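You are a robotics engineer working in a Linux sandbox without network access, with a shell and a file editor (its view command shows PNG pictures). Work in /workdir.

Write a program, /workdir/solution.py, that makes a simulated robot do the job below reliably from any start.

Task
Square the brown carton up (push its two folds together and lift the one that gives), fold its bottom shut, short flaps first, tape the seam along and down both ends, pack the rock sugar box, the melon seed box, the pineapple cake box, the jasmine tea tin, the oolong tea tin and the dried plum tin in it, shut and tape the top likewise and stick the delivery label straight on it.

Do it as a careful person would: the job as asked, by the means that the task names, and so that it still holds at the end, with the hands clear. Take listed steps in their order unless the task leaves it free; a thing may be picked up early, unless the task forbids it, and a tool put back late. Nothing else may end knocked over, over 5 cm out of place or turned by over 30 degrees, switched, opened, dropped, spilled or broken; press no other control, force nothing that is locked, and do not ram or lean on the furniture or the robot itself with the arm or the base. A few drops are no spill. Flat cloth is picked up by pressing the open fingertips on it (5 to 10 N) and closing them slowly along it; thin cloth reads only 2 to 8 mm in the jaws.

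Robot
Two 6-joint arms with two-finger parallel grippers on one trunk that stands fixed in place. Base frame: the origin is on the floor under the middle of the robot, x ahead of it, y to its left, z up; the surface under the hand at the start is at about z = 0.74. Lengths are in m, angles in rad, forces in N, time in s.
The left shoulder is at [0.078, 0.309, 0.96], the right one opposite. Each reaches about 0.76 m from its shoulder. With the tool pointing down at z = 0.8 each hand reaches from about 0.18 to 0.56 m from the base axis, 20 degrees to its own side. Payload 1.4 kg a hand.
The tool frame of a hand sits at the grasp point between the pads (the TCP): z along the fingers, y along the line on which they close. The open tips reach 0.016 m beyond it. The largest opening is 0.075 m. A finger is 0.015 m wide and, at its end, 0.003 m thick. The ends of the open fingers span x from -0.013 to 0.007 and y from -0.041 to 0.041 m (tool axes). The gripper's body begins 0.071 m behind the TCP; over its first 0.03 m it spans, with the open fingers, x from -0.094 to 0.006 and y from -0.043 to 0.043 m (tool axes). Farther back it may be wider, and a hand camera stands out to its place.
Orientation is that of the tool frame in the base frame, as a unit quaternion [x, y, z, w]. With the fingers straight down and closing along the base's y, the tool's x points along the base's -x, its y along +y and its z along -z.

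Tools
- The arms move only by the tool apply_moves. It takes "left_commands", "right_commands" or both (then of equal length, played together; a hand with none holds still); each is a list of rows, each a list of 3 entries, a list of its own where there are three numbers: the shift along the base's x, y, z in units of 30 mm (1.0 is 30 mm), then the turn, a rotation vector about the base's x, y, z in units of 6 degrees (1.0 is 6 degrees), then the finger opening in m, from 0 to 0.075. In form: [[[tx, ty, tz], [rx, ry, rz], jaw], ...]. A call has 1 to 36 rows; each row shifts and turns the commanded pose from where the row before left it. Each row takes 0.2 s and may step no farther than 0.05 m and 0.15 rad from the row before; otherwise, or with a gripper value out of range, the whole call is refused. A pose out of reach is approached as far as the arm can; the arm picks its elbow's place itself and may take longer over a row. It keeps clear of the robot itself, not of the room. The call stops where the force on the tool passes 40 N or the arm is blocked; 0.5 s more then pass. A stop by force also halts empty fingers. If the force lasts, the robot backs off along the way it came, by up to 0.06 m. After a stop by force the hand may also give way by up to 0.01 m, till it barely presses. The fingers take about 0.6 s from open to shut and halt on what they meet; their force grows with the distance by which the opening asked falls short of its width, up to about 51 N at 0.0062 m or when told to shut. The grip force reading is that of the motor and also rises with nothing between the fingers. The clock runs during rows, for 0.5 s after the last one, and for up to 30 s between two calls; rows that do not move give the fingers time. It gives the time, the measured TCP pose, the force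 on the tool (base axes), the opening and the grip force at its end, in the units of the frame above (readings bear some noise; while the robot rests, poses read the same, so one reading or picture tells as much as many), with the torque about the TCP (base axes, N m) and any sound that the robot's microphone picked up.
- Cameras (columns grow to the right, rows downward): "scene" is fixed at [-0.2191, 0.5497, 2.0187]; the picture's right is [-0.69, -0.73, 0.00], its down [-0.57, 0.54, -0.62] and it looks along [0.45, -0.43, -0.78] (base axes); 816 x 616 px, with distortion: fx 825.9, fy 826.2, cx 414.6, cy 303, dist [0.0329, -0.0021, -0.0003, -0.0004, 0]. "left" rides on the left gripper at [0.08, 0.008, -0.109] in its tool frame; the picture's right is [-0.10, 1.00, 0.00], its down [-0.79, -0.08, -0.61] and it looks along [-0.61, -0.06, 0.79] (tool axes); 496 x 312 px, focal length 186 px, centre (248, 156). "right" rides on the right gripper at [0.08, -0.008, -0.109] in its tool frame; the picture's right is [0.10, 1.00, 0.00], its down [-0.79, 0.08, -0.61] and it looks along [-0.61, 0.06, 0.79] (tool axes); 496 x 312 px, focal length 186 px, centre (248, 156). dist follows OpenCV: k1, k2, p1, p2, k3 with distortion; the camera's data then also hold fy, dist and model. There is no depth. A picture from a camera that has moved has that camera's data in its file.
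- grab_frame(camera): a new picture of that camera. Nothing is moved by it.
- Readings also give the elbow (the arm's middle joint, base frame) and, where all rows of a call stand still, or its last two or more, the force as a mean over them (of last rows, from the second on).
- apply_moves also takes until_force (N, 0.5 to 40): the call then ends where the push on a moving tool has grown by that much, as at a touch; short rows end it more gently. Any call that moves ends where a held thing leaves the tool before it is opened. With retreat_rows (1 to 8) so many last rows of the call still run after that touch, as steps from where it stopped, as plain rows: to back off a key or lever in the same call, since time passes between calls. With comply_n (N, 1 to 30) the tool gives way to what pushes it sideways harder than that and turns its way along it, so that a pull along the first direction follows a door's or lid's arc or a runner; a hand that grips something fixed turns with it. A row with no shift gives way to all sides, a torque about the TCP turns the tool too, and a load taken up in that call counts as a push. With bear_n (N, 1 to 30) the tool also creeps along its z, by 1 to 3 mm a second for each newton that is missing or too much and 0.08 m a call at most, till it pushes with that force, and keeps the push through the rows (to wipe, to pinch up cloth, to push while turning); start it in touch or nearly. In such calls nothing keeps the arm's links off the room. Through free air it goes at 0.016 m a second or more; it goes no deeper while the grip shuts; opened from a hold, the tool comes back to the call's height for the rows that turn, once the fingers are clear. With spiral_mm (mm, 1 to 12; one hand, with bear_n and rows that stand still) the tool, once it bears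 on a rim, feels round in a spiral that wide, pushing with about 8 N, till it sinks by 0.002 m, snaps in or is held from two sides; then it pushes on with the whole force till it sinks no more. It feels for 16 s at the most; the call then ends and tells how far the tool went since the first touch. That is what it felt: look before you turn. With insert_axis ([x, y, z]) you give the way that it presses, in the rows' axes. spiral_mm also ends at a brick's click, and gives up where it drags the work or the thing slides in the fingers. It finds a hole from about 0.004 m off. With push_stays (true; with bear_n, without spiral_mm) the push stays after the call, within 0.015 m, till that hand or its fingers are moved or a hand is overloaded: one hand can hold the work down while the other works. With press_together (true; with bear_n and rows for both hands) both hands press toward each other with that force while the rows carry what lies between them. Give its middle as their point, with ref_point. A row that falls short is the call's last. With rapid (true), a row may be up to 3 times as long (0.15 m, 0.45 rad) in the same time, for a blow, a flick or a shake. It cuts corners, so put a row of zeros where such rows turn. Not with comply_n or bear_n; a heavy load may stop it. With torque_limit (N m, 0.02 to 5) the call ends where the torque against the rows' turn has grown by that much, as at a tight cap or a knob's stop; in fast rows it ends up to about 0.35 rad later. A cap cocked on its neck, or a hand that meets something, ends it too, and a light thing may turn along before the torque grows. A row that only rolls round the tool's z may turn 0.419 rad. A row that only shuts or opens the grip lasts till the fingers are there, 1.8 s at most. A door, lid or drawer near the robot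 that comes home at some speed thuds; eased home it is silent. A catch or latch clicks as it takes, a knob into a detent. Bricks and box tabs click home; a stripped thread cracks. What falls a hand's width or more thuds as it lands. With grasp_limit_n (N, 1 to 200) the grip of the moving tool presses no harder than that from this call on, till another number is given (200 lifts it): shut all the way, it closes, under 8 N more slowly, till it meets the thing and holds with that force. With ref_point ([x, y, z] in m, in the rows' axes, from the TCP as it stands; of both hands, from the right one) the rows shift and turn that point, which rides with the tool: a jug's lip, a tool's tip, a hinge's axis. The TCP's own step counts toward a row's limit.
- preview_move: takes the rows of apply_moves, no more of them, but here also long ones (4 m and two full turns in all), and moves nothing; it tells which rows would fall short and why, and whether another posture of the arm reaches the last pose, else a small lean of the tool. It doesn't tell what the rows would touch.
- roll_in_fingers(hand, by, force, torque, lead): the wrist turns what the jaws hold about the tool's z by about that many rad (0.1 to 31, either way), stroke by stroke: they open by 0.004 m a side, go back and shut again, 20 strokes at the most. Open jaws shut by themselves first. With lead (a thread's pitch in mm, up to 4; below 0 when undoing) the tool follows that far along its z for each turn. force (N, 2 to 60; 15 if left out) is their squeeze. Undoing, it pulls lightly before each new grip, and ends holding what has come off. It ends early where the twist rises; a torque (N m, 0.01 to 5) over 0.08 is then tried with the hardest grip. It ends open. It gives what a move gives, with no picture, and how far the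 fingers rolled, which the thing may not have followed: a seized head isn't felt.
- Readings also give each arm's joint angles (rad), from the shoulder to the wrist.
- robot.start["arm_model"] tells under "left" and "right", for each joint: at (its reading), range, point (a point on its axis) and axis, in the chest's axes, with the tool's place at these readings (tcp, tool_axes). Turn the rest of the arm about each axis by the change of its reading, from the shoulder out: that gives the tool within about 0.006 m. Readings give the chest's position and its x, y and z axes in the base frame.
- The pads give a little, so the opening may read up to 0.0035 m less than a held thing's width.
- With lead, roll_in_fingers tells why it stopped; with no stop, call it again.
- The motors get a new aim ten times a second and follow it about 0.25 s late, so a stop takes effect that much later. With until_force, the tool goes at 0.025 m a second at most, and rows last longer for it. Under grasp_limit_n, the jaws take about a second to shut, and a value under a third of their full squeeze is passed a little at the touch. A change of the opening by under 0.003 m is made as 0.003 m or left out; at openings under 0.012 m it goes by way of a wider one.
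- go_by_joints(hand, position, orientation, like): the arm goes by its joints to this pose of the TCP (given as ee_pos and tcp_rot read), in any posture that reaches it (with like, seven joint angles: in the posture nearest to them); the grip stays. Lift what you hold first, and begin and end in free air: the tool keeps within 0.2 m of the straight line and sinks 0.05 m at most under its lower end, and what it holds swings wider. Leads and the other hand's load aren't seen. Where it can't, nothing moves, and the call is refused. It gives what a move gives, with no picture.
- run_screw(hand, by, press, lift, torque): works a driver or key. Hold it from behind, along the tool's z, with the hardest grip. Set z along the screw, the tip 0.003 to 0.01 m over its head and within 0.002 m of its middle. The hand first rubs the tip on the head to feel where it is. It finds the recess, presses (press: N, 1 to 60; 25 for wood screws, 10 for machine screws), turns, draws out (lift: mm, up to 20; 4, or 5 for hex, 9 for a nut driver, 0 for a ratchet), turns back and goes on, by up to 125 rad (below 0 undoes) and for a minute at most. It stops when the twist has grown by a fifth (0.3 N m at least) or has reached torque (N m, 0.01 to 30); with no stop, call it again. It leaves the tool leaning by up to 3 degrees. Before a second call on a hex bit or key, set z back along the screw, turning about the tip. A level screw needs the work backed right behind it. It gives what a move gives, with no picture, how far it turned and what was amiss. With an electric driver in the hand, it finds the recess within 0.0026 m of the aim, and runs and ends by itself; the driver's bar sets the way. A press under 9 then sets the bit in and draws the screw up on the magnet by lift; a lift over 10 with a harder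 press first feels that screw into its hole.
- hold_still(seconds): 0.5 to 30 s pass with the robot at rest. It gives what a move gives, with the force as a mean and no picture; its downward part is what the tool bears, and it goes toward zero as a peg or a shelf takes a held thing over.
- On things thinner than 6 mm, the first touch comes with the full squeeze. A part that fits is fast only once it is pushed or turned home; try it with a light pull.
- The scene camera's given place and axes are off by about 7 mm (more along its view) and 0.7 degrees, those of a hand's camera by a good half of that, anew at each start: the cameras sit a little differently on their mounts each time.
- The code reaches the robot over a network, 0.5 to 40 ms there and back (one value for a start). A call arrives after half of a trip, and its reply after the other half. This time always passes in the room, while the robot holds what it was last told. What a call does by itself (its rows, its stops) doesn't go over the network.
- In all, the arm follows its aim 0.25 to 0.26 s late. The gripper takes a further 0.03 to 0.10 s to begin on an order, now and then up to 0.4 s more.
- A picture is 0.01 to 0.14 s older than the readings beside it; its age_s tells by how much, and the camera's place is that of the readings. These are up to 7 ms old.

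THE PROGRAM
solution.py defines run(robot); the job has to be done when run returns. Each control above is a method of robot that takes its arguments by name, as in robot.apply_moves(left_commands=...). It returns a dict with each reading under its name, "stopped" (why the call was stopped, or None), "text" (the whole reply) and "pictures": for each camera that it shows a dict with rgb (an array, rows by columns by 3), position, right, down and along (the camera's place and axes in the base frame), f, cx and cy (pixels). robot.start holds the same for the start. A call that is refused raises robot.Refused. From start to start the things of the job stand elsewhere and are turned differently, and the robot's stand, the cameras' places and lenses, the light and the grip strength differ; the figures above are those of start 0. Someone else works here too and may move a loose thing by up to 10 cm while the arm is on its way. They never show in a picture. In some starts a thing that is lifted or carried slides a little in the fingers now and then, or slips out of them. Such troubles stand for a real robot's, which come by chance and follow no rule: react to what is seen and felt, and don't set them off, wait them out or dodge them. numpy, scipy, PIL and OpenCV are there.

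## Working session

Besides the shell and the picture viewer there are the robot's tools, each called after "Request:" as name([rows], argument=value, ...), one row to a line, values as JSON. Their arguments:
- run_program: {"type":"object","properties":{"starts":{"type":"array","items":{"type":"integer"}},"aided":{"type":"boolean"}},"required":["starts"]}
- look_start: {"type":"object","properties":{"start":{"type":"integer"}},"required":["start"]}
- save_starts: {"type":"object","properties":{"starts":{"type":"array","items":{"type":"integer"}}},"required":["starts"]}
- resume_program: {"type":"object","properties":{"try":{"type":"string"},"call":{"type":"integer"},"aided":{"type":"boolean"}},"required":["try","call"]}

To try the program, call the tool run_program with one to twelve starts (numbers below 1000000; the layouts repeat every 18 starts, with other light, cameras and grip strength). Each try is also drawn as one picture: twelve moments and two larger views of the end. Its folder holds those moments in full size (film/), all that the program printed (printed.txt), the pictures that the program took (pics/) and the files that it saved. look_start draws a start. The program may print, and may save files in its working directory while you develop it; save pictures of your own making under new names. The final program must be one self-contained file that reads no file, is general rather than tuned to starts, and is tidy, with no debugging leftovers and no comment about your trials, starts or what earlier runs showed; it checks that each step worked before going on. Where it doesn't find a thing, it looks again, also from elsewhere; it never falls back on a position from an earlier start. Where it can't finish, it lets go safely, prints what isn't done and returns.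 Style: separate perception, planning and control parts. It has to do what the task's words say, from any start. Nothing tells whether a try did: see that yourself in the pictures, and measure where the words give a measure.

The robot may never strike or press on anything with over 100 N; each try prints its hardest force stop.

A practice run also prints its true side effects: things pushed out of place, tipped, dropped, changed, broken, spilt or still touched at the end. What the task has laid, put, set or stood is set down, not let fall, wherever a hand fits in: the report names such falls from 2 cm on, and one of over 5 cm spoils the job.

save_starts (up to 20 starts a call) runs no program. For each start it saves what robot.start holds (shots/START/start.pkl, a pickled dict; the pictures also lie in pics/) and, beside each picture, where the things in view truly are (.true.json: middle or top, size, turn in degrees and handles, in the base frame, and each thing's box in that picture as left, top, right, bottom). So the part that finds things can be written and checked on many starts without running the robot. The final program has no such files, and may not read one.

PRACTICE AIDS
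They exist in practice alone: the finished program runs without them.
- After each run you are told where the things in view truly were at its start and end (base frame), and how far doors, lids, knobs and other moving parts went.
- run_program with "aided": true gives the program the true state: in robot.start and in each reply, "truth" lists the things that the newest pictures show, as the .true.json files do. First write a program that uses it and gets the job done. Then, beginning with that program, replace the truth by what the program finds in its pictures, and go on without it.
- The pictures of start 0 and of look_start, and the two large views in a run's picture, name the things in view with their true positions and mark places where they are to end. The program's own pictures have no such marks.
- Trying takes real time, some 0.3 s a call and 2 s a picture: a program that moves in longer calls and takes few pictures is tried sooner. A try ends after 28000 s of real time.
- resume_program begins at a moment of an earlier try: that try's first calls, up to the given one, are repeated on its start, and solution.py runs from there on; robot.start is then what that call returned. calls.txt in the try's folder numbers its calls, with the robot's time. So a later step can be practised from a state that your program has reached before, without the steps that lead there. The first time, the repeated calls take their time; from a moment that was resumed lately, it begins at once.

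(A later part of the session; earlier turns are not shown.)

```bash
cd /workdir; cat src/f5_goods.py src/h_work2.py
```

```text
# ======================================================================================
# Planning: the goods
# ======================================================================================

FLOOR = TABLE + 2 * BOARD + 0.001           # of the taped carton
GOOD_WEIGHT = 0.6
PADS = vec(-0.003, 0, 0.006)                # where the fingers hold a good, in the tool frame


@dataclass
class Slot:
    """A place in the carton, the pitch at which a hand fits there, and the earlier slot that it stands on.

    The kinds tell, best first, whether tins (True) or boxes (False) are to go there; room is for their height.
    """
    along: float
    side: int
    pitch: float
    kinds: tuple
    room: float
    below: int = None


# The left end stays empty, so that its flap can be bent in far enough to stay down.
SLOTS = [*(Slot(0.072, side, 42, ({True}, {False}), 0.053) for side in (1, -1)),
         *(Slot(0.01, side, 83, ({False}, {True}), 0.09) for side in (1, -1)),
         *(Slot(0.072, side, 42, ({True, False},), 0.053, below) for below, side in enumerate((1, -1)))]


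@dataclass
class Carry:
    """How one hand takes a good, sets it down and leaves it, and how the good then stands."""
    hand: str
    good: Good
    taking: list
    setting: list
    leaving: list
    result: Good
    packs: bool = False


def width_across(good, grasp):
    return good.size[int(abs(grasp.R[:, 1] @ heading(good.yaw)) < 0.7)]


def grasps(good, pitches, spins=(90, 270)):
    """Ways to take a good by its upper half, each a waypoint above it and one at it.

    At a low pitch the hand's camera comes near the table, and the fingers don't get as deep.
    """
    for spin, pitch in itertools.product(range(0, 360, 15) if good.is_round else spins, pitches):
        R = aim(good.yaw + spin, pitch)
        depth = min(0.011, good.size[2] + (R @ (CAMERA - PADS))[2] - 0.014)
        grasp = Waypoint(good.place + (good.size[2] - depth) * Z - R @ PADS, R)
        grasp.jaw = min(OPEN, width_across(good, grasp) + 0.02 + 0.01 * bool(spin % 90 and not good.is_round))
        if depth > 0.004:
            yield [grasp.shifted(0.06 * Z), grasp]


def held(good, grasp):
    """A good as the load of the hand that has taken it."""
    solid = good.solids()[0].moved(grasp.R.T, -grasp.R.T @ grasp.p)
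    corners = solid.middle + solid.shape.corners[::1 + 2 * good.is_round] @ solid.axes.T
    return Load(GOOD_WEIGHT, solid.middle, np.vstack([np.column_stack([corners, 0 * corners[:, 0]]), [*solid.middle, 0.02]]))


def lowered(load, R, point, level):
    """The waypoint with the pads over a point and the load's lowest corner at a level."""
    return Waypoint(at_height(point - R @ PADS, level - (load.balls[:-1, :3] @ R[2]).min()), R)


def into_carton(hand, good, taking, carton, slot, level, flip):
    """The hand is almost as wide as the carton: it goes in along the middle, then leans to one side."""
    load, jaw = held(good, taking[-1]), width_across(good, taking[-1]) + 0.006
    R = aim(carton.yaw + flip, slot.pitch)
    leaning = R @ turn(X, -15 * slot.side * cos(flip))
    down = [lowered(load, R, carton.point(slot.along), carton.top()[2] + FLAP + 0.025),
            lowered(load, R, carton.point(slot.along), level + 0.055),
            lowered(load, leaning, carton.point(slot.along, 0.028 * slot.side), level + 0.046),
            lowered(load, leaning, carton.point(slot.along, 0.032 * slot.side), level)]
    out = [down[3], down[3].shifted(0.03 * Z - 0.008 * slot.side * carton.across), down[1], down[0]]
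    result = replace(good, place=at_height(carton.point(slot.along, 0.038 * slot.side), level), yaw=carton.yaw + 90)
    return Carry(hand, good, taking, down, [replace(w, jaw=jaw) for w in out], result, True)


def entering(carton, slot, level):
    """Ways for a hand to get in and out of a slot, with a tin as a sample."""
    sample = replace(GOODS[3], place=carton.place)
    for hand, flip in itertools.product((RIGHT, LEFT), (0, 180) if slot.pitch > 80 else (0,)):
        carry = into_carton(hand, sample, next(grasps(sample, [slot.pitch])), carton, slot, level, flip)
        yield [reach(hand, waypoint) for waypoint in carry.leaving]


def onto_table(hand, good, taking, result):
    down = [replace(riding(w, good, result), jaw=0) for w in taking]
    return Carry(hand, good, taking, down, [replace(w, jaw=taking[0].jaw) for w in down[::-1]], result)


def is_handy(space, good, pitch):
    return any(merit(space, taking[::-1], True) > 0.4 for taking in grasps(good, [pitch]))


def carrying(spaces, good, spots, suits):
    """A way to carry a good to the first of the spots where it then stands as suits; None if there is none."""
    if good.is_round:
        good = replace(good, yaw=azimuth(min((good.place - arm_base(hand) for hand in SIDE), key=norm)))
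    spins = [side + skew for skew in (0, 14, -14) for side in (90, 270, 0, 180)]
    takings = [(min(0.4, merit(spaces[hand], taking[::-1], True)) - taking[1].jaw, hand, taking) for hand in SIDE
               for taking in grasps(good, (85, 100, 70, 115, 58, 130, 48, 42, 37, 33, 30, 27), spins)]
    least = max(-0.03, max(option[0] for option in takings) - 0.15)
    takings = sorted((option for option in takings if option[0] > least), key=lambda option: -option[0])[:30]
    for spot in spots if takings else ():
        results = [replace(good, place=spot, yaw=yaw) for yaw in range(0, 360, 30)]
        for result in results * suits(results[0]) if good.is_round else filter(suits, results):
            for rating, hand, taking in takings:
                carry = onto_table(hand, good, taking, result)
                if merit(spaces[hand], carry.leaving, True) > rating:
                    return carry
    return None


class PackingPlanner:
    """Finds the next move toward filling a slot. space(hand, *without) tells what is in a hand's way."""

    def __init__(self, space, carton, slot, level):
        self.space, self.carton, self.slot, self.level = space, carton, slot, level
        self.entries = []
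        for legs in entering(carton, slot, level):
            hand, way = next(iter(legs[0].chains)), [w for leg in legs for (w,) in leg.chains.values()]
            if merit(space(hand, *NAMES[3:]), way, True) > 0:
                self.entries.append((hand, 180 * int(way[-1].R[:, 1] @ carton.across < 0)))

    def direct(self, good):
        """The best way to put a good straight into the slot, and its score; None if there is none."""
        top, best = 0.1, None
        for hand, flip in self.entries:
            space = self.space(hand, good.name)
            for tilt in (0, 7, -7, -13):
                for taking in grasps(good, [self.slot.pitch + tilt]) if top < 0.5 - abs(tilt) / 80 else ():
                    score = min(0.5, merit(space, taking[::-1], True)) - abs(tilt) / 80
                    if score > top:
                        top, best = score, into_carton(hand, good, taking, self.carton, self.slot, self.level, flip)
        return best, top

    def by_way_of(self, good, spots):
        """A way to set a good down on one of the spots, from where it can go straight into the slot."""
        spaces = {hand: self.space(hand, good.name) for hand in SIDE}
        return carrying(spaces, good, spots,
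                        lambda result: any(is_handy(spaces[hand], result, self.slot.pitch) for hand, _ in self.entries))


def off_the_work(place):
    """How far a good at a place is outside the part of the table where the carton is worked on."""
    return place[1] - np.interp(place[0], (0.3, 0.37, 0.47, 0.56, 0.62), (0.1, 0.055, 0.055, -0.01, -0.15))


def clearing(spaces, good, spots):
    """A way to set a good down out of the way, and if possible where the right hand can take it for packing."""
    spots = [spot for spot in spots if off_the_work(spot) > 0.025 and spot[1] > 0.03]
    pitch = SLOTS[0 if good.is_round else 2].pitch
    return (carrying(spaces, good, spots, lambda result: is_handy(spaces[RIGHT], result, pitch))
            or carrying(spaces, good, spots, lambda result: True))

# ======================================================================================
# The job: carrying goods
# ======================================================================================

GOOD_GRIP = 12      # newtons


class Carrying(Workplace):
    cut_short = None        # a carry into the carton in which the good slipped out

    def loose_goods(self):
        return [self.things[good.name] for good in GOODS if good.name in self.things]

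    def free_spots(self, good, near, gap):
        spots = np.array([[x, y, TABLE] for x in np.arange(0.26, 0.65, 0.015) for y in np.arange(-0.15, 0.3, 0.015)])
        room = np.min([block.distance(spots + 0.02 * Z) for block in blocks_of(self.others(good.name)) + self.fixtures], axis=0)
        return sorted(spots[(room > gap) & (self.table.room_at(spots) > 0.038)], key=lambda spot: norm(spot - near))

    def take(self, carry):
        arms, hand, good = self.arms, carry.hand, carry.good
        above, grasp = carry.taking
        width = (width_across(good, grasp) - 0.006, width_across(good, grasp) + 0.004)
        self.perform([move(hand, grasp.shifted(0.02 * Z), exact=True), move(hand, grasp, speed=0.05, exact=True, slack=0.008)])
        arms.limit_grip(hand, GOOD_GRIP)
        if not width[0] < arms.grip(hand, 0) < width[1]:
            raise Trouble(f'the {good.name} is not between the fingers, which are {arms.width(hand):.3f} m apart')
        arms.load[hand] = held(good, grasp)
        self.perform([move(hand, replace(grasp, jaw=0).shifted(0.012 * Z), replace(above, jaw=0), rows=3, width=width)])
        return width

    def carry(self, carry):
        """Take a good and set it down; if its way is blocked, put it back."""
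        arms, hand, name = self.arms, carry.hand, carry.good.name
        width = self.take(carry)
        del self.things[name]
        try:
            self.perform([reach(hand, carry.setting[0]),
                          *(move(hand, w, exact=True, width=width, slack=0.012) for w in carry.setting[:-1]),
                          move(hand, carry.setting[-1], speed=0.04, width=width, slack=0.018)])
        except Trouble:
            self.things[name] = carry.good
            if width[0] < arms.width(hand) < width[1]:
                self.draw_back(hand)
                self.travel(hand, replace(carry.taking[0], jaw=0), name)
                arms.go(hand, *(replace(w, jaw=0) for w in carry.taking), speed=0.05)
            elif carry.packs:
                self.cut_short = carry
            raise
        arms.load[hand] = None
        if carry.packs:
            self.packed.append(carry.result)
        else:
            self.things[name] = carry.result
        arms.grip(hand, carry.leaving[0].jaw)
        arms.go(hand, *carry.leaving[1:], speed=0.06)
        arms.limit_grip(hand)
        if carry.packs and not self.is_there(carry.result):
            self.things[name] = self.packed.pop()
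            raise Trouble(f'the {name} is not to be seen in the carton')

    def recover(self):
        """A good that slipped out and is not found on the table may stand in its slot."""
        super().recover()
        carry, self.cut_short = self.cut_short, None
        if carry and self.things[carry.good.name] is carry.good and self.is_there(carry.result):
            del self.things[carry.good.name]
            self.packed.append(carry.result)

    def make_carry(self, plan):
        """Make the carry that plan() gives, if any. A good that is not where it was planned for is planned for anew."""
        for _ in range(4):
            self.park()
            self.refresh()
            carry = plan()
            if carry is None:
                return False
            self.travel(carry.hand, carry.taking[0])
            seen = self.find(carry.good.name, carry.hand, from_here=True)
            seen = replace(seen, yaw=carry.good.yaw + (0 if seen.is_round else wrap(seen.yaw - carry.good.yaw, 180)))
            if norm(seen.place - carry.good.place) < 0.012 and abs(seen.yaw - carry.good.yaw) < 12:
                if norm(self.arms.pose(carry.hand)[0] - carry.taking[0].p) > 0.03:
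                    self.park(OTHER[carry.hand])
                    self.travel(carry.hand, carry.taking[0])
                self.carry(replace(carry, good=seen, taking=[riding(w, carry.good, seen) for w in carry.taking]))
                return True
        raise Trouble('the goods do not stay where they are seen')

    def next_clearing(self):
        for good in sorted(self.loose_goods(), key=lambda good: off_the_work(good.place)):
            if off_the_work(good.place) < 0:
                spaces = {hand: self.space(hand, good.name) for hand in SIDE}
                carry = clearing(spaces, good, self.free_spots(good, vec(0.4, 0.2, TABLE), 0.043))
                if carry:
                    return carry
        return None

    def clear_space(self):
        """Set the goods aside that stand where the carton is to be worked on."""
        for _ in range(2 * len(self.loose_goods())):
            if not self.attempt(self.make_carry, self.next_clearing):
                return
```

```bash
cd /workdir; cat src/h_work.py; ls runs/133_start118; cat runs/133_start118/printed.txt | head -30
```

```text
# ======================================================================================
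# The job: looking and getting about
# ======================================================================================

MIDDLE = vec(0.39, -0.14, TABLE)        # where both hands work well on the carton
NAMES = ['carton', 'gun', 'feeder'] + [good.name for good in GOODS]
BEFORE_LOOKING = [standing_block(vec(0.5, -0.1), (0.9, 1.6, 0.09)), standing_block(vec(0.9, -0.3), (0.5, 1.2, 0.33)),
                  standing_block(vec(0.6, -0.9), (0.9, 0.5, 0.17))]


class Workplace:
    """The robot with what it knows of the things around it."""

    troubles = ()

    def __init__(self, robot):
        self.arms = Arms(robot)
        self.eyes = Eyes(self.arms)
        self.things, self.packed = {}, []
        self.shapes = []        # those that the carton has gone through since it was last seen
        self.table, self.fixtures, self.gun_home = None, BEFORE_LOOKING, None
        scene = View.of(robot.start['pictures'][SCENE])
        self.scene_camera = scene.position
        self.parked = {hand: parking_posture(self.arms.arm[hand], scene, self.fixtures) for hand in SIDE}

    @property
    def carton(self):
        return self.things['carton']

    def others(self, *names):
        return [thing for name, thing in self.things.items() if name not in names]

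    def space(self, hand, *without, extra=(), alone=False):
        """What a hand has to keep clear of, leaving out the named things."""
        return Space(self.arms.arm[hand], blocks_of([*self.others(*without), *extra]) + self.fixtures,
                     None if alone else self.arms.balls(OTHER[hand]), self.arms.load[hand])

    def travel_to(self, hand, q, jaw, *without):
        """Go to a posture by a free way; a load is carried low and slowly."""
        def go(speed):
            task = (self.space(hand, *without), self.arms.joints(hand), q, jaw)
            self.arms.by_joints(hand, self.arms.load[hand] and low_way(*task) or plan_travel(*task), jaw, speed)

        try:
            go(0.12 if self.arms.load[hand] else 0.22)
        except FellShort:
            go(0.1)

    def travel(self, hand, waypoint, *without):
        self.travel_to(hand, self.arms.arm[hand].joints(waypoint.p, waypoint.R)[0], waypoint.jaw, *without)

    def park(self, *hands):
        for hand in hands or SIDE:
            if norm(self.arms.joints(hand) - self.parked[hand]) > 0.15:
                self.travel_to(hand, self.parked[hand], self.arms.command[hand][2])

    def planner(self, name='carton', *without):
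        """A planner for work on the named thing that begins with the arms parked."""
        return Planner(self.arms.arm, self.parked, self.arms.load,
                       blocks_of(self.others(name, *without)) + self.fixtures, self.table)

    def perform(self, legs, name='carton'):
        """Go through the legs of a manoeuvre, checking after each that the hands did as planned."""
        arms, felt = self.arms, dict.fromkeys(SIDE, 0.0)
        for leg in legs:
            if leg.after and name == 'carton':
                self.shapes += [self.carton, *passing(self.carton, leg.after)]
            chains = {hand: [w.shifted(felt[hand] * Z) for w in chain] for hand, chain in leg.chains.items()}
            ends = {hand: chain[-1] for hand, chain in chains.items()}
            try:
                if leg.speed:
                    arms.follow(leg.speed, leg.rows, **chains)
            except (FellShort, Blocked) as trouble:
                if isinstance(trouble, Blocked) and any(norm(arms.pose(hand)[0] - w.p) > 0.012 for hand, w in ends.items()):
                    raise
                arms.follow(leg.speed, 4, **{hand: [replace(w, force=0.8 * w.force)] for hand, w in ends.items()})
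            if leg.exact or leg.level:
                arms.settle(ends, leg.level)
            for hand, waypoint in ends.items():
                if not leg.speed:
                    self.travel(hand, waypoint)
                if norm(arms.pose(hand)[0] - waypoint.p) > leg.slack:
                    raise Trouble(f'the {hand} hand is not where it should be')
                if leg.width and not leg.width[0] < arms.width(hand) < leg.width[1]:
                    raise Slipped(f'the {hand} hand does not hold what it should')
                if leg.feels:
                    p, R = arms.pose(hand)
                    felt[hand] += (p + R @ waypoint.R.T @ (waypoint.point - waypoint.p) - waypoint.point)[2]
            if leg.sound and not arms.heard(leg.sound):
                raise Trouble('the tape does not come off the roll')
            if leg.opens and self.lies_flat():
                raise Trouble('the carton has not given')
            if leg.hold:
                arms.wait(leg.hold)
            if leg.after:
                self.things[name] = leg.after

    def manoeuvre(self, options, what, name='carton', floor=0.0):
        legs, _ = self.planner(name).choose(options, self.things[name], floor)
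        if legs is None:
            raise NoRoom(f'no way to {what}')
        self.perform(legs, name)

    def inspect(self, *guesses, looks=1):
        """See how the carton stands: as believed or as one of the guesses. Both hands must be free."""
        carton, others, views = self.things['carton'], self.others('carton'), []
        target = carton.hull().middle
        for hand in (RIGHT, LEFT):
            self.park(OTHER[hand])
            q = watching(self.space(hand), target, self.scene_camera, self.arms.joints(hand))
            self.travel_to(hand, self.parked[hand] if q is None else q, OPEN)
            views += [self.eyes.look(hand), self.eyes.look(SCENE)]
            found = find_carton([carton, *guesses], views, others) if len(views) >= 2 * looks else None
            if found is not None:
                self.things['carton'], self.shapes = found, []
                self.park(hand)
                return found
        raise Trouble('the carton is not to be seen as it should be')

    def lies_flat(self):
        """Whether the carton is seen to lie flat, from where the cameras are."""
        views = [self.eyes.look(SCENE), self.eyes.look(RIGHT)]
        return isinstance(find_carton([self.carton, self.carton.flattened()], views, self.others('carton')), FlatCarton)

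    def shoot_from(self, hand, q):
        self.travel_to(hand, q, OPEN)
        return self.eyes.shoot(hand)

    def find(self, name, hand, from_here=False, fallen=False):
        """Find a thing anew with a free hand's camera and the scene camera, and failing that from elsewhere."""
        thing, others, views = self.things[name], self.others(name), []
        target = thing.place + 0.03 * Z
        first = None if from_here else watching(self.space(hand), target, self.scene_camera, self.arms.joints(hand))
        for turn_of_looking in range(4):
            if turn_of_looking:
                self.park(hand)
                hand = OTHER[hand] if self.arms.load[OTHER[hand]] is None else hand
                views.append(self.eyes.look(SCENE))
                first = next(reversed(varied_viewpoints(self.space(hand), [target] * turn_of_looking)), None)
            if first is not None:
                self.travel_to(hand, first, OPEN)
            views += [self.eyes.look(hand)] + [self.eyes.look(SCENE) for _ in range(not turn_of_looking)]
            found = None if fallen else find_again(thing, views, others)
            found = found or (fallen or turn_of_looking) and find_fallen(thing, views, others)
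            if found:
                self.things[name] = found
                return found
        raise Trouble(f'the {name} is not to be seen')

    def views_of(self, spots, facing=Z):
        """Views of spots on a face, one after the other: the scene camera's, then those of the free hands."""
        self.park()
        yield self.eyes.look(SCENE)
        options = facing_viewpoints({hand: self.space(hand) for hand in SIDE}, spots, facing, self.others())
        for hand, q in options[:1] + options[len(options) // 3:][:1]:
            self.travel_to(hand, q, OPEN)
            view = self.eyes.look(hand)
            self.park(hand)
            yield view

    def is_there(self, good):
        """Whether the top of a good, or the label, shows its colour where it is believed to be."""
        spots = good.top_spots()
        shares = (colour_share(view, spots, good.colour, self.others()) for view in self.views_of(spots))
        return any(share is not None and share > 0.25 for share in shares)

    def refresh(self):
        """Notice, in a picture of the whole table, which things have been moved."""
        view = self.eyes.look(SCENE)
        for name, thing in list(self.things.items()):
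            outline = Outline(view, thing.solids() + hiding(self.others(name)), 3)
            if name != 'carton' and len(outline.pixels) > 10 and outline.share() < SURE:
                self.things[name] = find_again(thing, [view], self.others(name)) or thing
                if self.things[name] is thing:
                    with contextlib.suppress(Trouble):
                        self.find(name, LEFT if thing.place[1] > 0 else RIGHT)
                    self.park()

    def draw_back(self, hand):
        """Stop pushing, and draw the hand with what it holds back from whatever it is at."""
        arms = self.arms
        arms.relax(hand)
        for _ in range(2):
            space, here = self.space(hand), arms.here(hand)
            if space.clearance(arms.joints(hand), arms.width(hand)) < 0.02:
                ways = [[here.shifted(t * way) for t in (0.3, 0.6, 1)] for up in (0.07, 0.12, 0.2, 0.03)
                        for way in (up * Z, up * Z - 0.04 * here.R[:, 2], -up * here.R[:, 2])]
                with contextlib.suppress(Trouble):
                    return arms.go(hand, *max(ways, key=lambda way: sum(min(0.3, merit(space, [w], True)) for w in way)),
                                   speed=0.06)

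    def back_off(self, hand):
        """Let go, and draw the hand back."""
        arms = self.arms
        arms.load[hand] = None
        if arms.command[hand][2] == 0 and arms.width(hand) > 0.001:
            arms.go(hand, arms.here(hand, jaw=min(OPEN, arms.width(hand) + 0.02)), speed=0.03, rows=6)
        self.draw_back(hand)
        arms.limit_grip(hand)

    def attempt(self, step, *arguments, tries=5):
        """Do a step; after trouble, draw back, look again and go on from what is seen."""
        for left in reversed(range(tries)):
            try:
                if left < tries - 1:
                    self.recover()
                return step(*arguments)
            except (Trouble, ValueError) as trouble:        # the latter from a fit that has nothing to go on
                self.troubles += (str(trouble),)
                if not left or self.troubles.count(str(trouble)) > 6:
                    raise
                print(f'Trying again: {trouble}.')

    def free_hands(self):
        for hand in SIDE:
            self.back_off(hand)

    def recover(self):
        self.arms.relax(*SIDE)
        self.free_hands()
        self.park()
        if self.things:
            self.refresh()
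            self.inspect(*self.shapes, looks=2 if self.shapes else 1)

    def survey(self):
        """Find all the things, and learn how the arms and cameras truly stand."""
        self.park()
        shots = [self.eyes.shoot(SCENE)]
        views = [shots[0].view]
        known = find_on_table(views, {})
        if 'carton' not in known:
            raise Trouble('the carton is not to be seen')
        carton = known['carton'].place
        goods = np.mean([known[g.name].place for g in GOODS if g.name in known] + [carton + vec(0.05, 0.33, 0)], axis=0)
        gun = known['gun'].place if 'gun' in known else carton + vec(0.04, -0.33, 0)
        feeder = known['feeder'].place if 'feeder' in known else carton + vec(0.22, 0.1, 0)
        between = (goods + carton) / 2
        targets = {LEFT: [goods, between, goods - 0.1 * X, (goods + feeder) / 2, between, goods + 0.1 * X, between, carton] + [goods] * 2,
                   RIGHT: [gun, (gun + carton) / 2, gun, (feeder + carton) / 2, carton] + [between, goods, between] * 2}
        for hand in SIDE:
            shots += [self.shoot_from(hand, q) for q in varied_viewpoints(self.space(hand), targets[hand])]
            self.park(hand)
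        for _ in range(2):
            calibration, known, agreed = calibrate(shots, known, views[0])
            views = [calibration.view(shot) for shot in shots]
            known = find_on_table(views, confirmed(known, views))
        if min(agreed[hand] for hand in SIDE) < 4 or not agreed[SCENE]:
            raise Trouble('the cameras do not agree with each other')
        missing = [name for name in NAMES if name not in known]
        if missing:
            raise Trouble('not to be seen: ' + ', '.join(missing))
        self.eyes.adopt(calibration)
        self.things, self.table = known, TableMap(views, known.values())
        self.fixtures = self.table.blocks()
        touches = [*self.touch_table(LEFT, goods, MIDDLE, between), *self.touch_table(RIGHT, between, MIDDLE, gun)]
        calibration, self.things, _ = calibrate(shots, known, views[0], touches)
        self.eyes.adopt(calibration)
        self.gun_home = self.things['gun']

    def touch_table(self, hand, *targets):
        """Bear on the table near each target; yields the hand with its joint readings there."""
        for touch in table_touches(self.space(hand), self.table, targets):
            above = touch.shifted(0.05 * Z, force=NONE)
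            self.travel(hand, above)
            with contextlib.suppress(Trouble):
                self.perform([move(hand, above.shifted(-0.04 * Z), touch.shifted(-0.004 * Z), rows=4)])
                yield hand, self.arms.joints(hand)
            self.arms.go(hand, above.shifted(-0.045 * Z), above, rows=2)
        self.park(hand)


calls.txt
film
film.png
pics
printed.txt
solution.py
Trying again: the rock sugar box is not between the fingers, which are 0.073 m apart.
Trying again: the rock sugar box is not to be seen.
Trying again: the rock sugar box is not to be seen.
Trying again: the rock sugar box is not to be seen.
Trying again: the rock sugar box is not to be seen.
Trying again: the rock sugar box is not to be seen.
Stopped: the rock sugar box is not to be seen. Not done: pack the goods, fold the short top flaps, shut and tape the top, put the tape gun back, stick the label on.
```

```bash
cd /workdir; cat src/g_control.py src/j_pack.py src/k_job.py
```

```text
# ======================================================================================
# Control
# ======================================================================================

FULL_GRIP = 200     # this limit lifts the limit on the grip
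LEAST_AIMS = JOINT_MIN + vec(0.01, 0.01, 0.3, 0.01, 0.01, 0.01)     # the elbow is never quite stretched


class Slipped(Trouble):
    """A held thing has left the fingers."""


class FellShort(Trouble):
    """An arm could not take a pose that it was told to."""


class Blocked(Trouble):
    """An arm has stayed too far behind its command."""


class Arms:
    """Moves the two arms through waypoints and keeps the newest readings."""

    def __init__(self, robot):
        self.robot = robot
        self.reply = robot.start
        self.arm = {hand: Arm(hand) for hand in SIDE}
        self.load = {hand: None for hand in SIDE}
        self.command = {hand: (*self.read_pose(hand), self.width(hand)) for hand in SIDE}
        self.grip_limit = dict.fromkeys(SIDE, FULL_GRIP)
        self.sounds = []

    # ---- readings

    def read_pose(self, hand):
        return vec(*self.reply[hand + '_ee_pos']), Rotation.from_quat(self.reply[hand + '_tcp_rot']).as_matrix()

    def pose(self, hand):
        return self.arm[hand].pose(self.joints(hand))

    def tip(self, hand):
        p, R = self.pose(hand)
        return p + R @ TIP

    def joints(self, hand):
        return np.delete(vec(*self.reply[hand + '_joint angles']), 2)

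    def width(self, hand):
        return self.reply[hand + '_width']

    def force(self, hand):
        """The force that the tool exerts, beyond carrying its load."""
        felt = vec(*self.reply.get(hand + '_mean force', self.reply[hand + '_ft_force']))
        return -felt - (self.load[hand].weight * Z if self.load[hand] else 0)

    def balls(self, hand):
        return self.arm[hand].balls(self.joints(hand), self.width(hand), self.load[hand])

    def here(self, hand, **changes):
        return replace(Waypoint(*self.pose(hand), self.command[hand][2]), **changes)

    def picture(self, camera):
        reply = self.robot.grab_frame(camera=camera)
        self.reply = {**self.reply, **reply}
        return reply['pictures'][camera]

    def heard(self, sound):
        """Whether this sound came since the last time of asking."""
        found = any(sound in line for line in self.sounds)
        self.sounds = [line for line in self.sounds if sound not in line]
        return found

    # ---- rows

    def _call(self, method, **arguments):
        try:
            self.reply = getattr(self.robot, method)(**arguments)
        except self.robot.Refused as refusal:
            raise Trouble(f'move refused: {refusal}') from None
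        self.sounds += [line for line in self.reply['text'].split('\n') if 'heard' in line]
        return self.reply

    def _play(self, paths):
        """Send commanded poses (p, R, jaw), one a row; the shorter path waits at its end."""
        length = max(map(len, paths.values()))
        paths = {hand: path + path[-1:] * (length - len(path)) for hand, path in paths.items()}
        for first in range(0, length, 36):
            commands = {}
            for hand, path in paths.items():
                part = [self.command[hand]] + path[first:first + 36]
                commands[hand + '_commands'] = [
                    [((b[0] - a[0]) / 0.03).tolist(), (np.degrees(to_rotvec(b[1] @ a[1].T)) / 6).tolist(),
                     float(np.clip(b[2], 0, OPEN))] for a, b in zip(part, part[1:])]
            reply = self._call('apply_moves', **commands)
            for hand, path in paths.items():
                self.command[hand] = path[min(first + 36, length) - 1]
            if reply['stopped']:
                self.command = {hand: (*self.read_pose(hand), self.command[hand][2]) for hand in SIDE}
                why = reply['stopped'].split(';')[0]
                raise (Slipped if 'left the tool' in why else Blocked if 'was blocked' in why else Trouble)(why)
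            if 'out of reach' in reply['text']:
                for hand in paths:
                    self._restart(hand)
                raise FellShort('a pose is out of reach')

    def _restart(self, hand):
        """Make the commanded pose the present one."""
        self.command[hand] = (*self.read_pose(hand), self.command[hand][2])
        with contextlib.suppress(Trouble):
            self._call('go_by_joints', hand=hand, position=self.reply[hand + '_ee_pos'],
                       orientation=self.reply[hand + '_tcp_rot'], like=self.reply[hand + '_joint angles'])

    def _command_for(self, hand, waypoint):
        q, room = self.arm[hand].aims(waypoint, self.load[hand])
        if room < -0.08:
            raise Trouble(f'a pose is out of reach of the {hand} arm')
        return (*ideal_pose(hand, np.clip(q, LEAST_AIMS, JOINT_MAX - 0.01)), waypoint.jaw)

    @staticmethod
    def _rows_needed(a, b, speed):
        return max(norm(b[0] - a[0]) / min(0.2 * speed, 0.045),
                   norm(to_rotvec(b[1] @ a[1].T)) / min(0.8 * speed, 0.135))

    # ---- moves

    def follow(self, speed=0.1, rows=1, **chains):
        """Take one hand, or both in step, along straight lines through their waypoints."""
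        last = dict(self.command)
        paths = {hand: [] for hand in chains}
        for i in range(max(map(len, chains.values()))):
            goals = {hand: self._command_for(hand, chain[min(i, len(chain) - 1)]) for hand, chain in chains.items()}
            count = max(rows, *(math.ceil(self._rows_needed(last[hand], goals[hand], speed)) for hand in chains))
            for hand, (p, R, jaw) in goals.items():
                p0, R0, jaw0 = last[hand]
                w = to_rotvec(R @ R0.T)
                paths[hand] += [(p0 + (p - p0) * t, from_rotvec(w * t) @ R0, jaw)
                                for t in np.arange(1, count + 1) / count]
                last[hand] = (p, R, jaw)
        self._play(paths)

    def go(self, hand, *waypoints, speed=0.1, rows=1):
        self.follow(speed, rows, **{hand: waypoints})

    def by_joints(self, hand, postures, jaw, speed):
        """Move through joint postures, evenly in the joints between them."""
        path, last = [], self.command[hand]
        for a, b in zip(postures, postures[1:]):
            t = 0.0
            while t < 1:
                step = 1 - t
                while True:
                    command = self._command_for(hand, Waypoint(*self.arm[hand].pose(a + (b - a) * (t + step)), jaw))
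                    if max(self._rows_needed(last, command, speed), np.abs(b - a).max() * step / 0.17) <= 1 or step < 1e-3:
                        break
                    step *= 0.8
                path.append(command)
                last, t = command, t + step + 1e-9
        self._play({hand: path})

    def settle(self, goals, level=False):
        """Take out what friction leaves of the hands' errors; hands that slide a thing keep their pressure on it."""
        for _ in range(3 + level):
            shifts = {hand: goal.p - self.pose(hand)[0] for hand, goal in goals.items()}
            spins = {hand: to_rotvec(goal.R @ self.pose(hand)[1].T) for hand, goal in goals.items()}
            if level:
                spread = unit(goals[LEFT].p - goals[RIGHT].p) if len(goals) == 2 else NONE
                squeeze = sum(SIDE[hand] * shifts[hand] for hand in goals) @ spread / 2 * spread
                shifts = {hand: at_height(shifts[hand] - SIDE[hand] * squeeze, 0) for hand in goals}
                spins = {hand: spins[hand] * Z * (len(goals) == 1) for hand in goals}
            shift, spin = (max(map(norm, errors.values())) for errors in (shifts, spins))
            if shift < 0.002 + 0.001 * level and spin < 0.02 or shift > 0.03 or spin > 0.13:
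                return
            commands = {hand: [(p + 0.8 * shifts[hand], from_rotvec(0.8 * spins[hand]) @ R, jaw)]
                        for hand, (p, R, jaw) in self.command.items() if hand in goals}
            for hand, ((p, R, _),) in commands.items():
                q = ideal_joints(hand, p, R)[0]
                if (q < LEAST_AIMS).any() or (q > JOINT_MAX).any():
                    return
            self._play(commands)

    def limit_grip(self, hand, force=FULL_GRIP):
        if force != self.grip_limit[hand]:
            self._call('apply_moves', grasp_limit_n=force, **{hand + '_commands': [[[0, 0, 0], [0, 0, 0], self.command[hand][2]]]})
            self.grip_limit[hand] = force

    def grip(self, hand, jaw):
        """Open or shut the fingers where they are; returns the opening reached."""
        self._play({hand: [(*self.command[hand][:2], jaw)] * 3})
        return self.width(hand)

    def relax(self, *hands):
        """Stop pushing, without moving."""
        self.follow(0.15, 2, **{hand: [self.here(hand)] for hand in hands})

    def wait(self, seconds):
        self._call('hold_still', seconds=seconds)


class Eyes:
    """Takes pictures, balances their colours and marks where the robot stands in them."""

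    def __init__(self, arms):
        self.arms = arms
        self.calibration = Calibration()
        self.gains = {camera: [] for camera in (LEFT, RIGHT, SCENE)}

    def adopt(self, calibration):
        self.calibration, self.arms.arm = calibration, calibration.arm

    def shoot(self, camera):
        arms = self.arms
        shot = Shot(camera, View.of(arms.picture(camera)), None if camera == SCENE else arms.joints(camera))
        view = self.calibration.view(shot)
        for hand in SIDE:
            if hand == camera:
                view.hide_own_hand(*arms.pose(hand), arms.width(hand))
            else:
                view.hide_balls(arms.balls(hand))
        for part in (HEAD, MAST, TRUNK):
            view.hide(part.corners(), 4)
        gains = table_gains(view)
        if gains is not None and len(self.gains[camera]) < 9:
            self.gains[camera].append(gains)
        if self.gains[camera]:
            view.rgb *= np.median(self.gains[camera], axis=0)
        return shot

    def look(self, camera):
        return self.calibration.view(self.shoot(camera))


# ======================================================================================
# The job: packing
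# ======================================================================================

class Packing(Setting):
    def place_for_packing(self):
        def work(carton):
            return [(entering(carton, slot, FLOOR + 0.04 * (slot.below is not None)), carton) for slot in SLOTS]

        self.make_room(work, (vec(0.41, -0.19, TABLE), -12, 24), 0.3)

    def next_carry(self):
        """The next good's way into its slot or, if none has one, to a spot from where it has."""
        if len(self.packed) == len(GOODS):
            return None
        slot = SLOTS[len(self.packed)]
        level = FLOOR if slot.below is None else FLOOR + self.packed[slot.below].size[2]
        planner = PackingPlanner(self.space, self.carton, slot, level)
        goods = self.loose_goods()
        for kinds in slot.kinds:
            fitting = [good for good in goods if good.is_round in kinds and good.size[2] < slot.room]
            carry = max(map(planner.direct, fitting), key=lambda pair: pair[1], default=[None])[0] or next(
                filter(None, (planner.by_way_of(good, self.free_spots(good, vec(0.38, 0, TABLE), 0.06)) for good in fitting)), None)
            if carry:
                return carry
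        raise Trouble('no way to pack the ' + ' or the '.join(good.name for good in goods))

    def pack(self):
        self.attempt(self.place_for_packing)
        for _ in range(4 * len(GOODS)):
            if len(self.packed) < len(GOODS):
                self.attempt(self.make_carry, self.next_carry)
        if len(self.packed) < len(GOODS):
            raise Trouble('the goods are not all packed')
        self.attempt(self.inspect)


# ======================================================================================
# The job: the label, and the whole
# ======================================================================================

class Job(Packing):
    def label_planner(self):
        """A planner that keeps the carton off the label, but lets the fingers come near it."""
        planner, feeder = self.planner(), self.things['feeder']
        planner.blocks = blocks_of([*self.others('carton', 'feeder'), replace(feeder, loaded=False)]) + self.fixtures
        return planner

    def place_for_label(self):
        """Put the carton where the label can be laid on it; returns the hand and its roll that take the label there."""
        feeder = self.things['feeder']
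        for least, hand, roll in itertools.product((0.25, 0.0), (RIGHT, LEFT), (-90, 90)):
            def work(carton):
                return [(taking_label(feeder, hand, roll), carton), (laying_label(carton, feeder, hand, roll), carton)]

            if self.planner('feeder', 'carton').choose(taking_label(feeder, hand, roll), feeder, least + 0.05)[0]:
                with contextlib.suppress(NoRoom):
                    self.make_room(work, (vec(0.39, -0.1 - 0.12 * SIDE[hand], TABLE), -90 + 28 * SIDE[hand], 28), 0.5,
                                   self.label_planner, least)
                    return hand, roll
        raise Trouble('no way to bring the label to the carton')

    def lay_label(self):
        self.find('feeder', RIGHT)
        self.park()
        hand, roll = self.place_for_label()
        feeder = self.find('feeder', hand)
        self.park()
        taking, laying = (self.label_planner().choose(ways, self.carton, -0.2)[0] for ways in (
            taking_label(feeder, hand, roll), laying_label(self.carton, feeder, hand, roll)))
        if taking is None or laying is None:
            raise Trouble('no way to lay the label')
        self.perform(taking[:3])
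        with contextlib.suppress(Trouble):
            self.arms.grip(hand, 0)
        self.things['feeder'] = replace(feeder, loaded=False)
        self.persist(taking[3:] + laying[:1])
        if (colour_share(self.eyes.look(SCENE), feeder.label().top_spots(), 'white', self.others()) or 0) > 0.7:
            raise Trouble('the label is still on the feeder')
        self.persist(laying[1:])

    def persist(self, legs):
        """A label can't be put down anywhere else, so a leg that goes wrong is begun again."""
        for leg in legs:
            try:
                self.perform([leg])
            except Trouble:
                self.arms.relax(*leg.chains)
                self.perform([replace(leg, speed=leg.speed / 2, slack=0.04)])

    def see_label(self):
        views = []
        for view in self.views_of(self.carton.tape_spots()[0][0]):
            views.append(view)
            label = find_label(self.carton, views)
            if label is not None:
                return label
        raise Trouble('the label is not to be seen on the carton')

    def stick_label(self):
        feeder = self.things['feeder']
        if feeder.loaded or self.is_there(feeder.label()):
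            self.things['feeder'] = replace(feeder, loaded=True)
            self.lay_label()
        self.manoeuvre(smoothing(self.see_label()), 'rub the label down')
        carton = self.inspect()
        label = self.see_label()
        over = np.abs((label.solids()[0].block().corners() - carton.place) @ carton.axes()).max(axis=0)
        if abs(wrap(label.yaw - carton.yaw, 180)) > 8 or over[0] > HALF_LENGTH + 0.005 or over[1] > HALF_WIDTH + 0.005:
            print('The label does not lie quite straight on the top.')

    def let_go(self):
        """Lay down what is held, draw both hands back and park them, as far as that can be done."""
        for step in (self.free_hands, self.free_hands, *(functools.partial(self.park, hand) for hand in SIDE)):
            with contextlib.suppress(Trouble):
                step()


def run(robot):
    job = Job(robot)
    steps = [('find the things', job.survey),
             ('square the carton up', job.square_up),
             ('stand it bottom up', job.stand_up),
             ('fold the short bottom flaps', job.fold_short_flaps),
             ('shut and tape the bottom', job.tape),
             ('turn the carton over', job.turn_over),
             ('pack the goods', job.pack),
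             ('fold the short top flaps', job.fold_short_flaps),
             ('shut and tape the top', job.tape),
             ('put the tape gun back', job.put_gun_home),
             ('stick the label on', job.stick_label)]
    try:
        while steps:
            job.attempt(steps[0][1])
            del steps[0]
    except Exception as trouble:
        print(f'Stopped: {trouble}. Not done: ' + ', '.join(what for what, _ in steps) + '.')
    job.let_go()
```

```bash
cd /workdir; tail -n 130 runs/133_start118/calls.txt | head -5; grep -n "" runs/133_start118/calls.txt | wc -l; grep -n -i "grasp_limit" runs/133_start118/calls.txt | cut -c1-200 | tail -12; ls runs/133_start118/pics | wc -l; cat dev/pic.py
```

```text
581 1293.2 s grab_frame
582 1294.5 s grab_frame
583 1299.8 s apply_moves
584 1299.9 s grab_frame
585 1306.5 s apply_moves
710
520
"""pic.py RUN call... : the pictures grabbed at these calls"""
import sys,glob,cv2,numpy as np,os
r='/workdir/runs/'+sys.argv[1]
calls=[int(l.split()[0]) for l in open(r+'/calls.txt') if 'grab_frame' in l]
fs=sorted(glob.glob(r+'/pics/*.png'),key=lambda f:int(os.path.basename(f).split('_')[0])); fs=[f for f in fs if not os.path.basename(f).startswith('000')]
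print(len(calls),len(fs)); ims=[]
for c in sys.argv[2:]:
    f=fs[np.argmin(np.abs(np.array(calls)-int(c)))]; im=cv2.imread(f)
    im=cv2.resize(im[100:500,90:726],(496,312),interpolation=cv2.INTER_AREA) if 'scene' in f else im[::-1,::-1].copy()
    cv2.putText(im,c+' '+os.path.basename(f),(3,14),0,0.45,(0,255,255)); ims.append(im)
ims+=[ims[0]*0]*(-len(ims)%3)
cv2.imwrite('/workdir/v/a.png',np.vstack([np.hstack(ims[i:i+3]) for i in range(0,len(ims),3)]))
```

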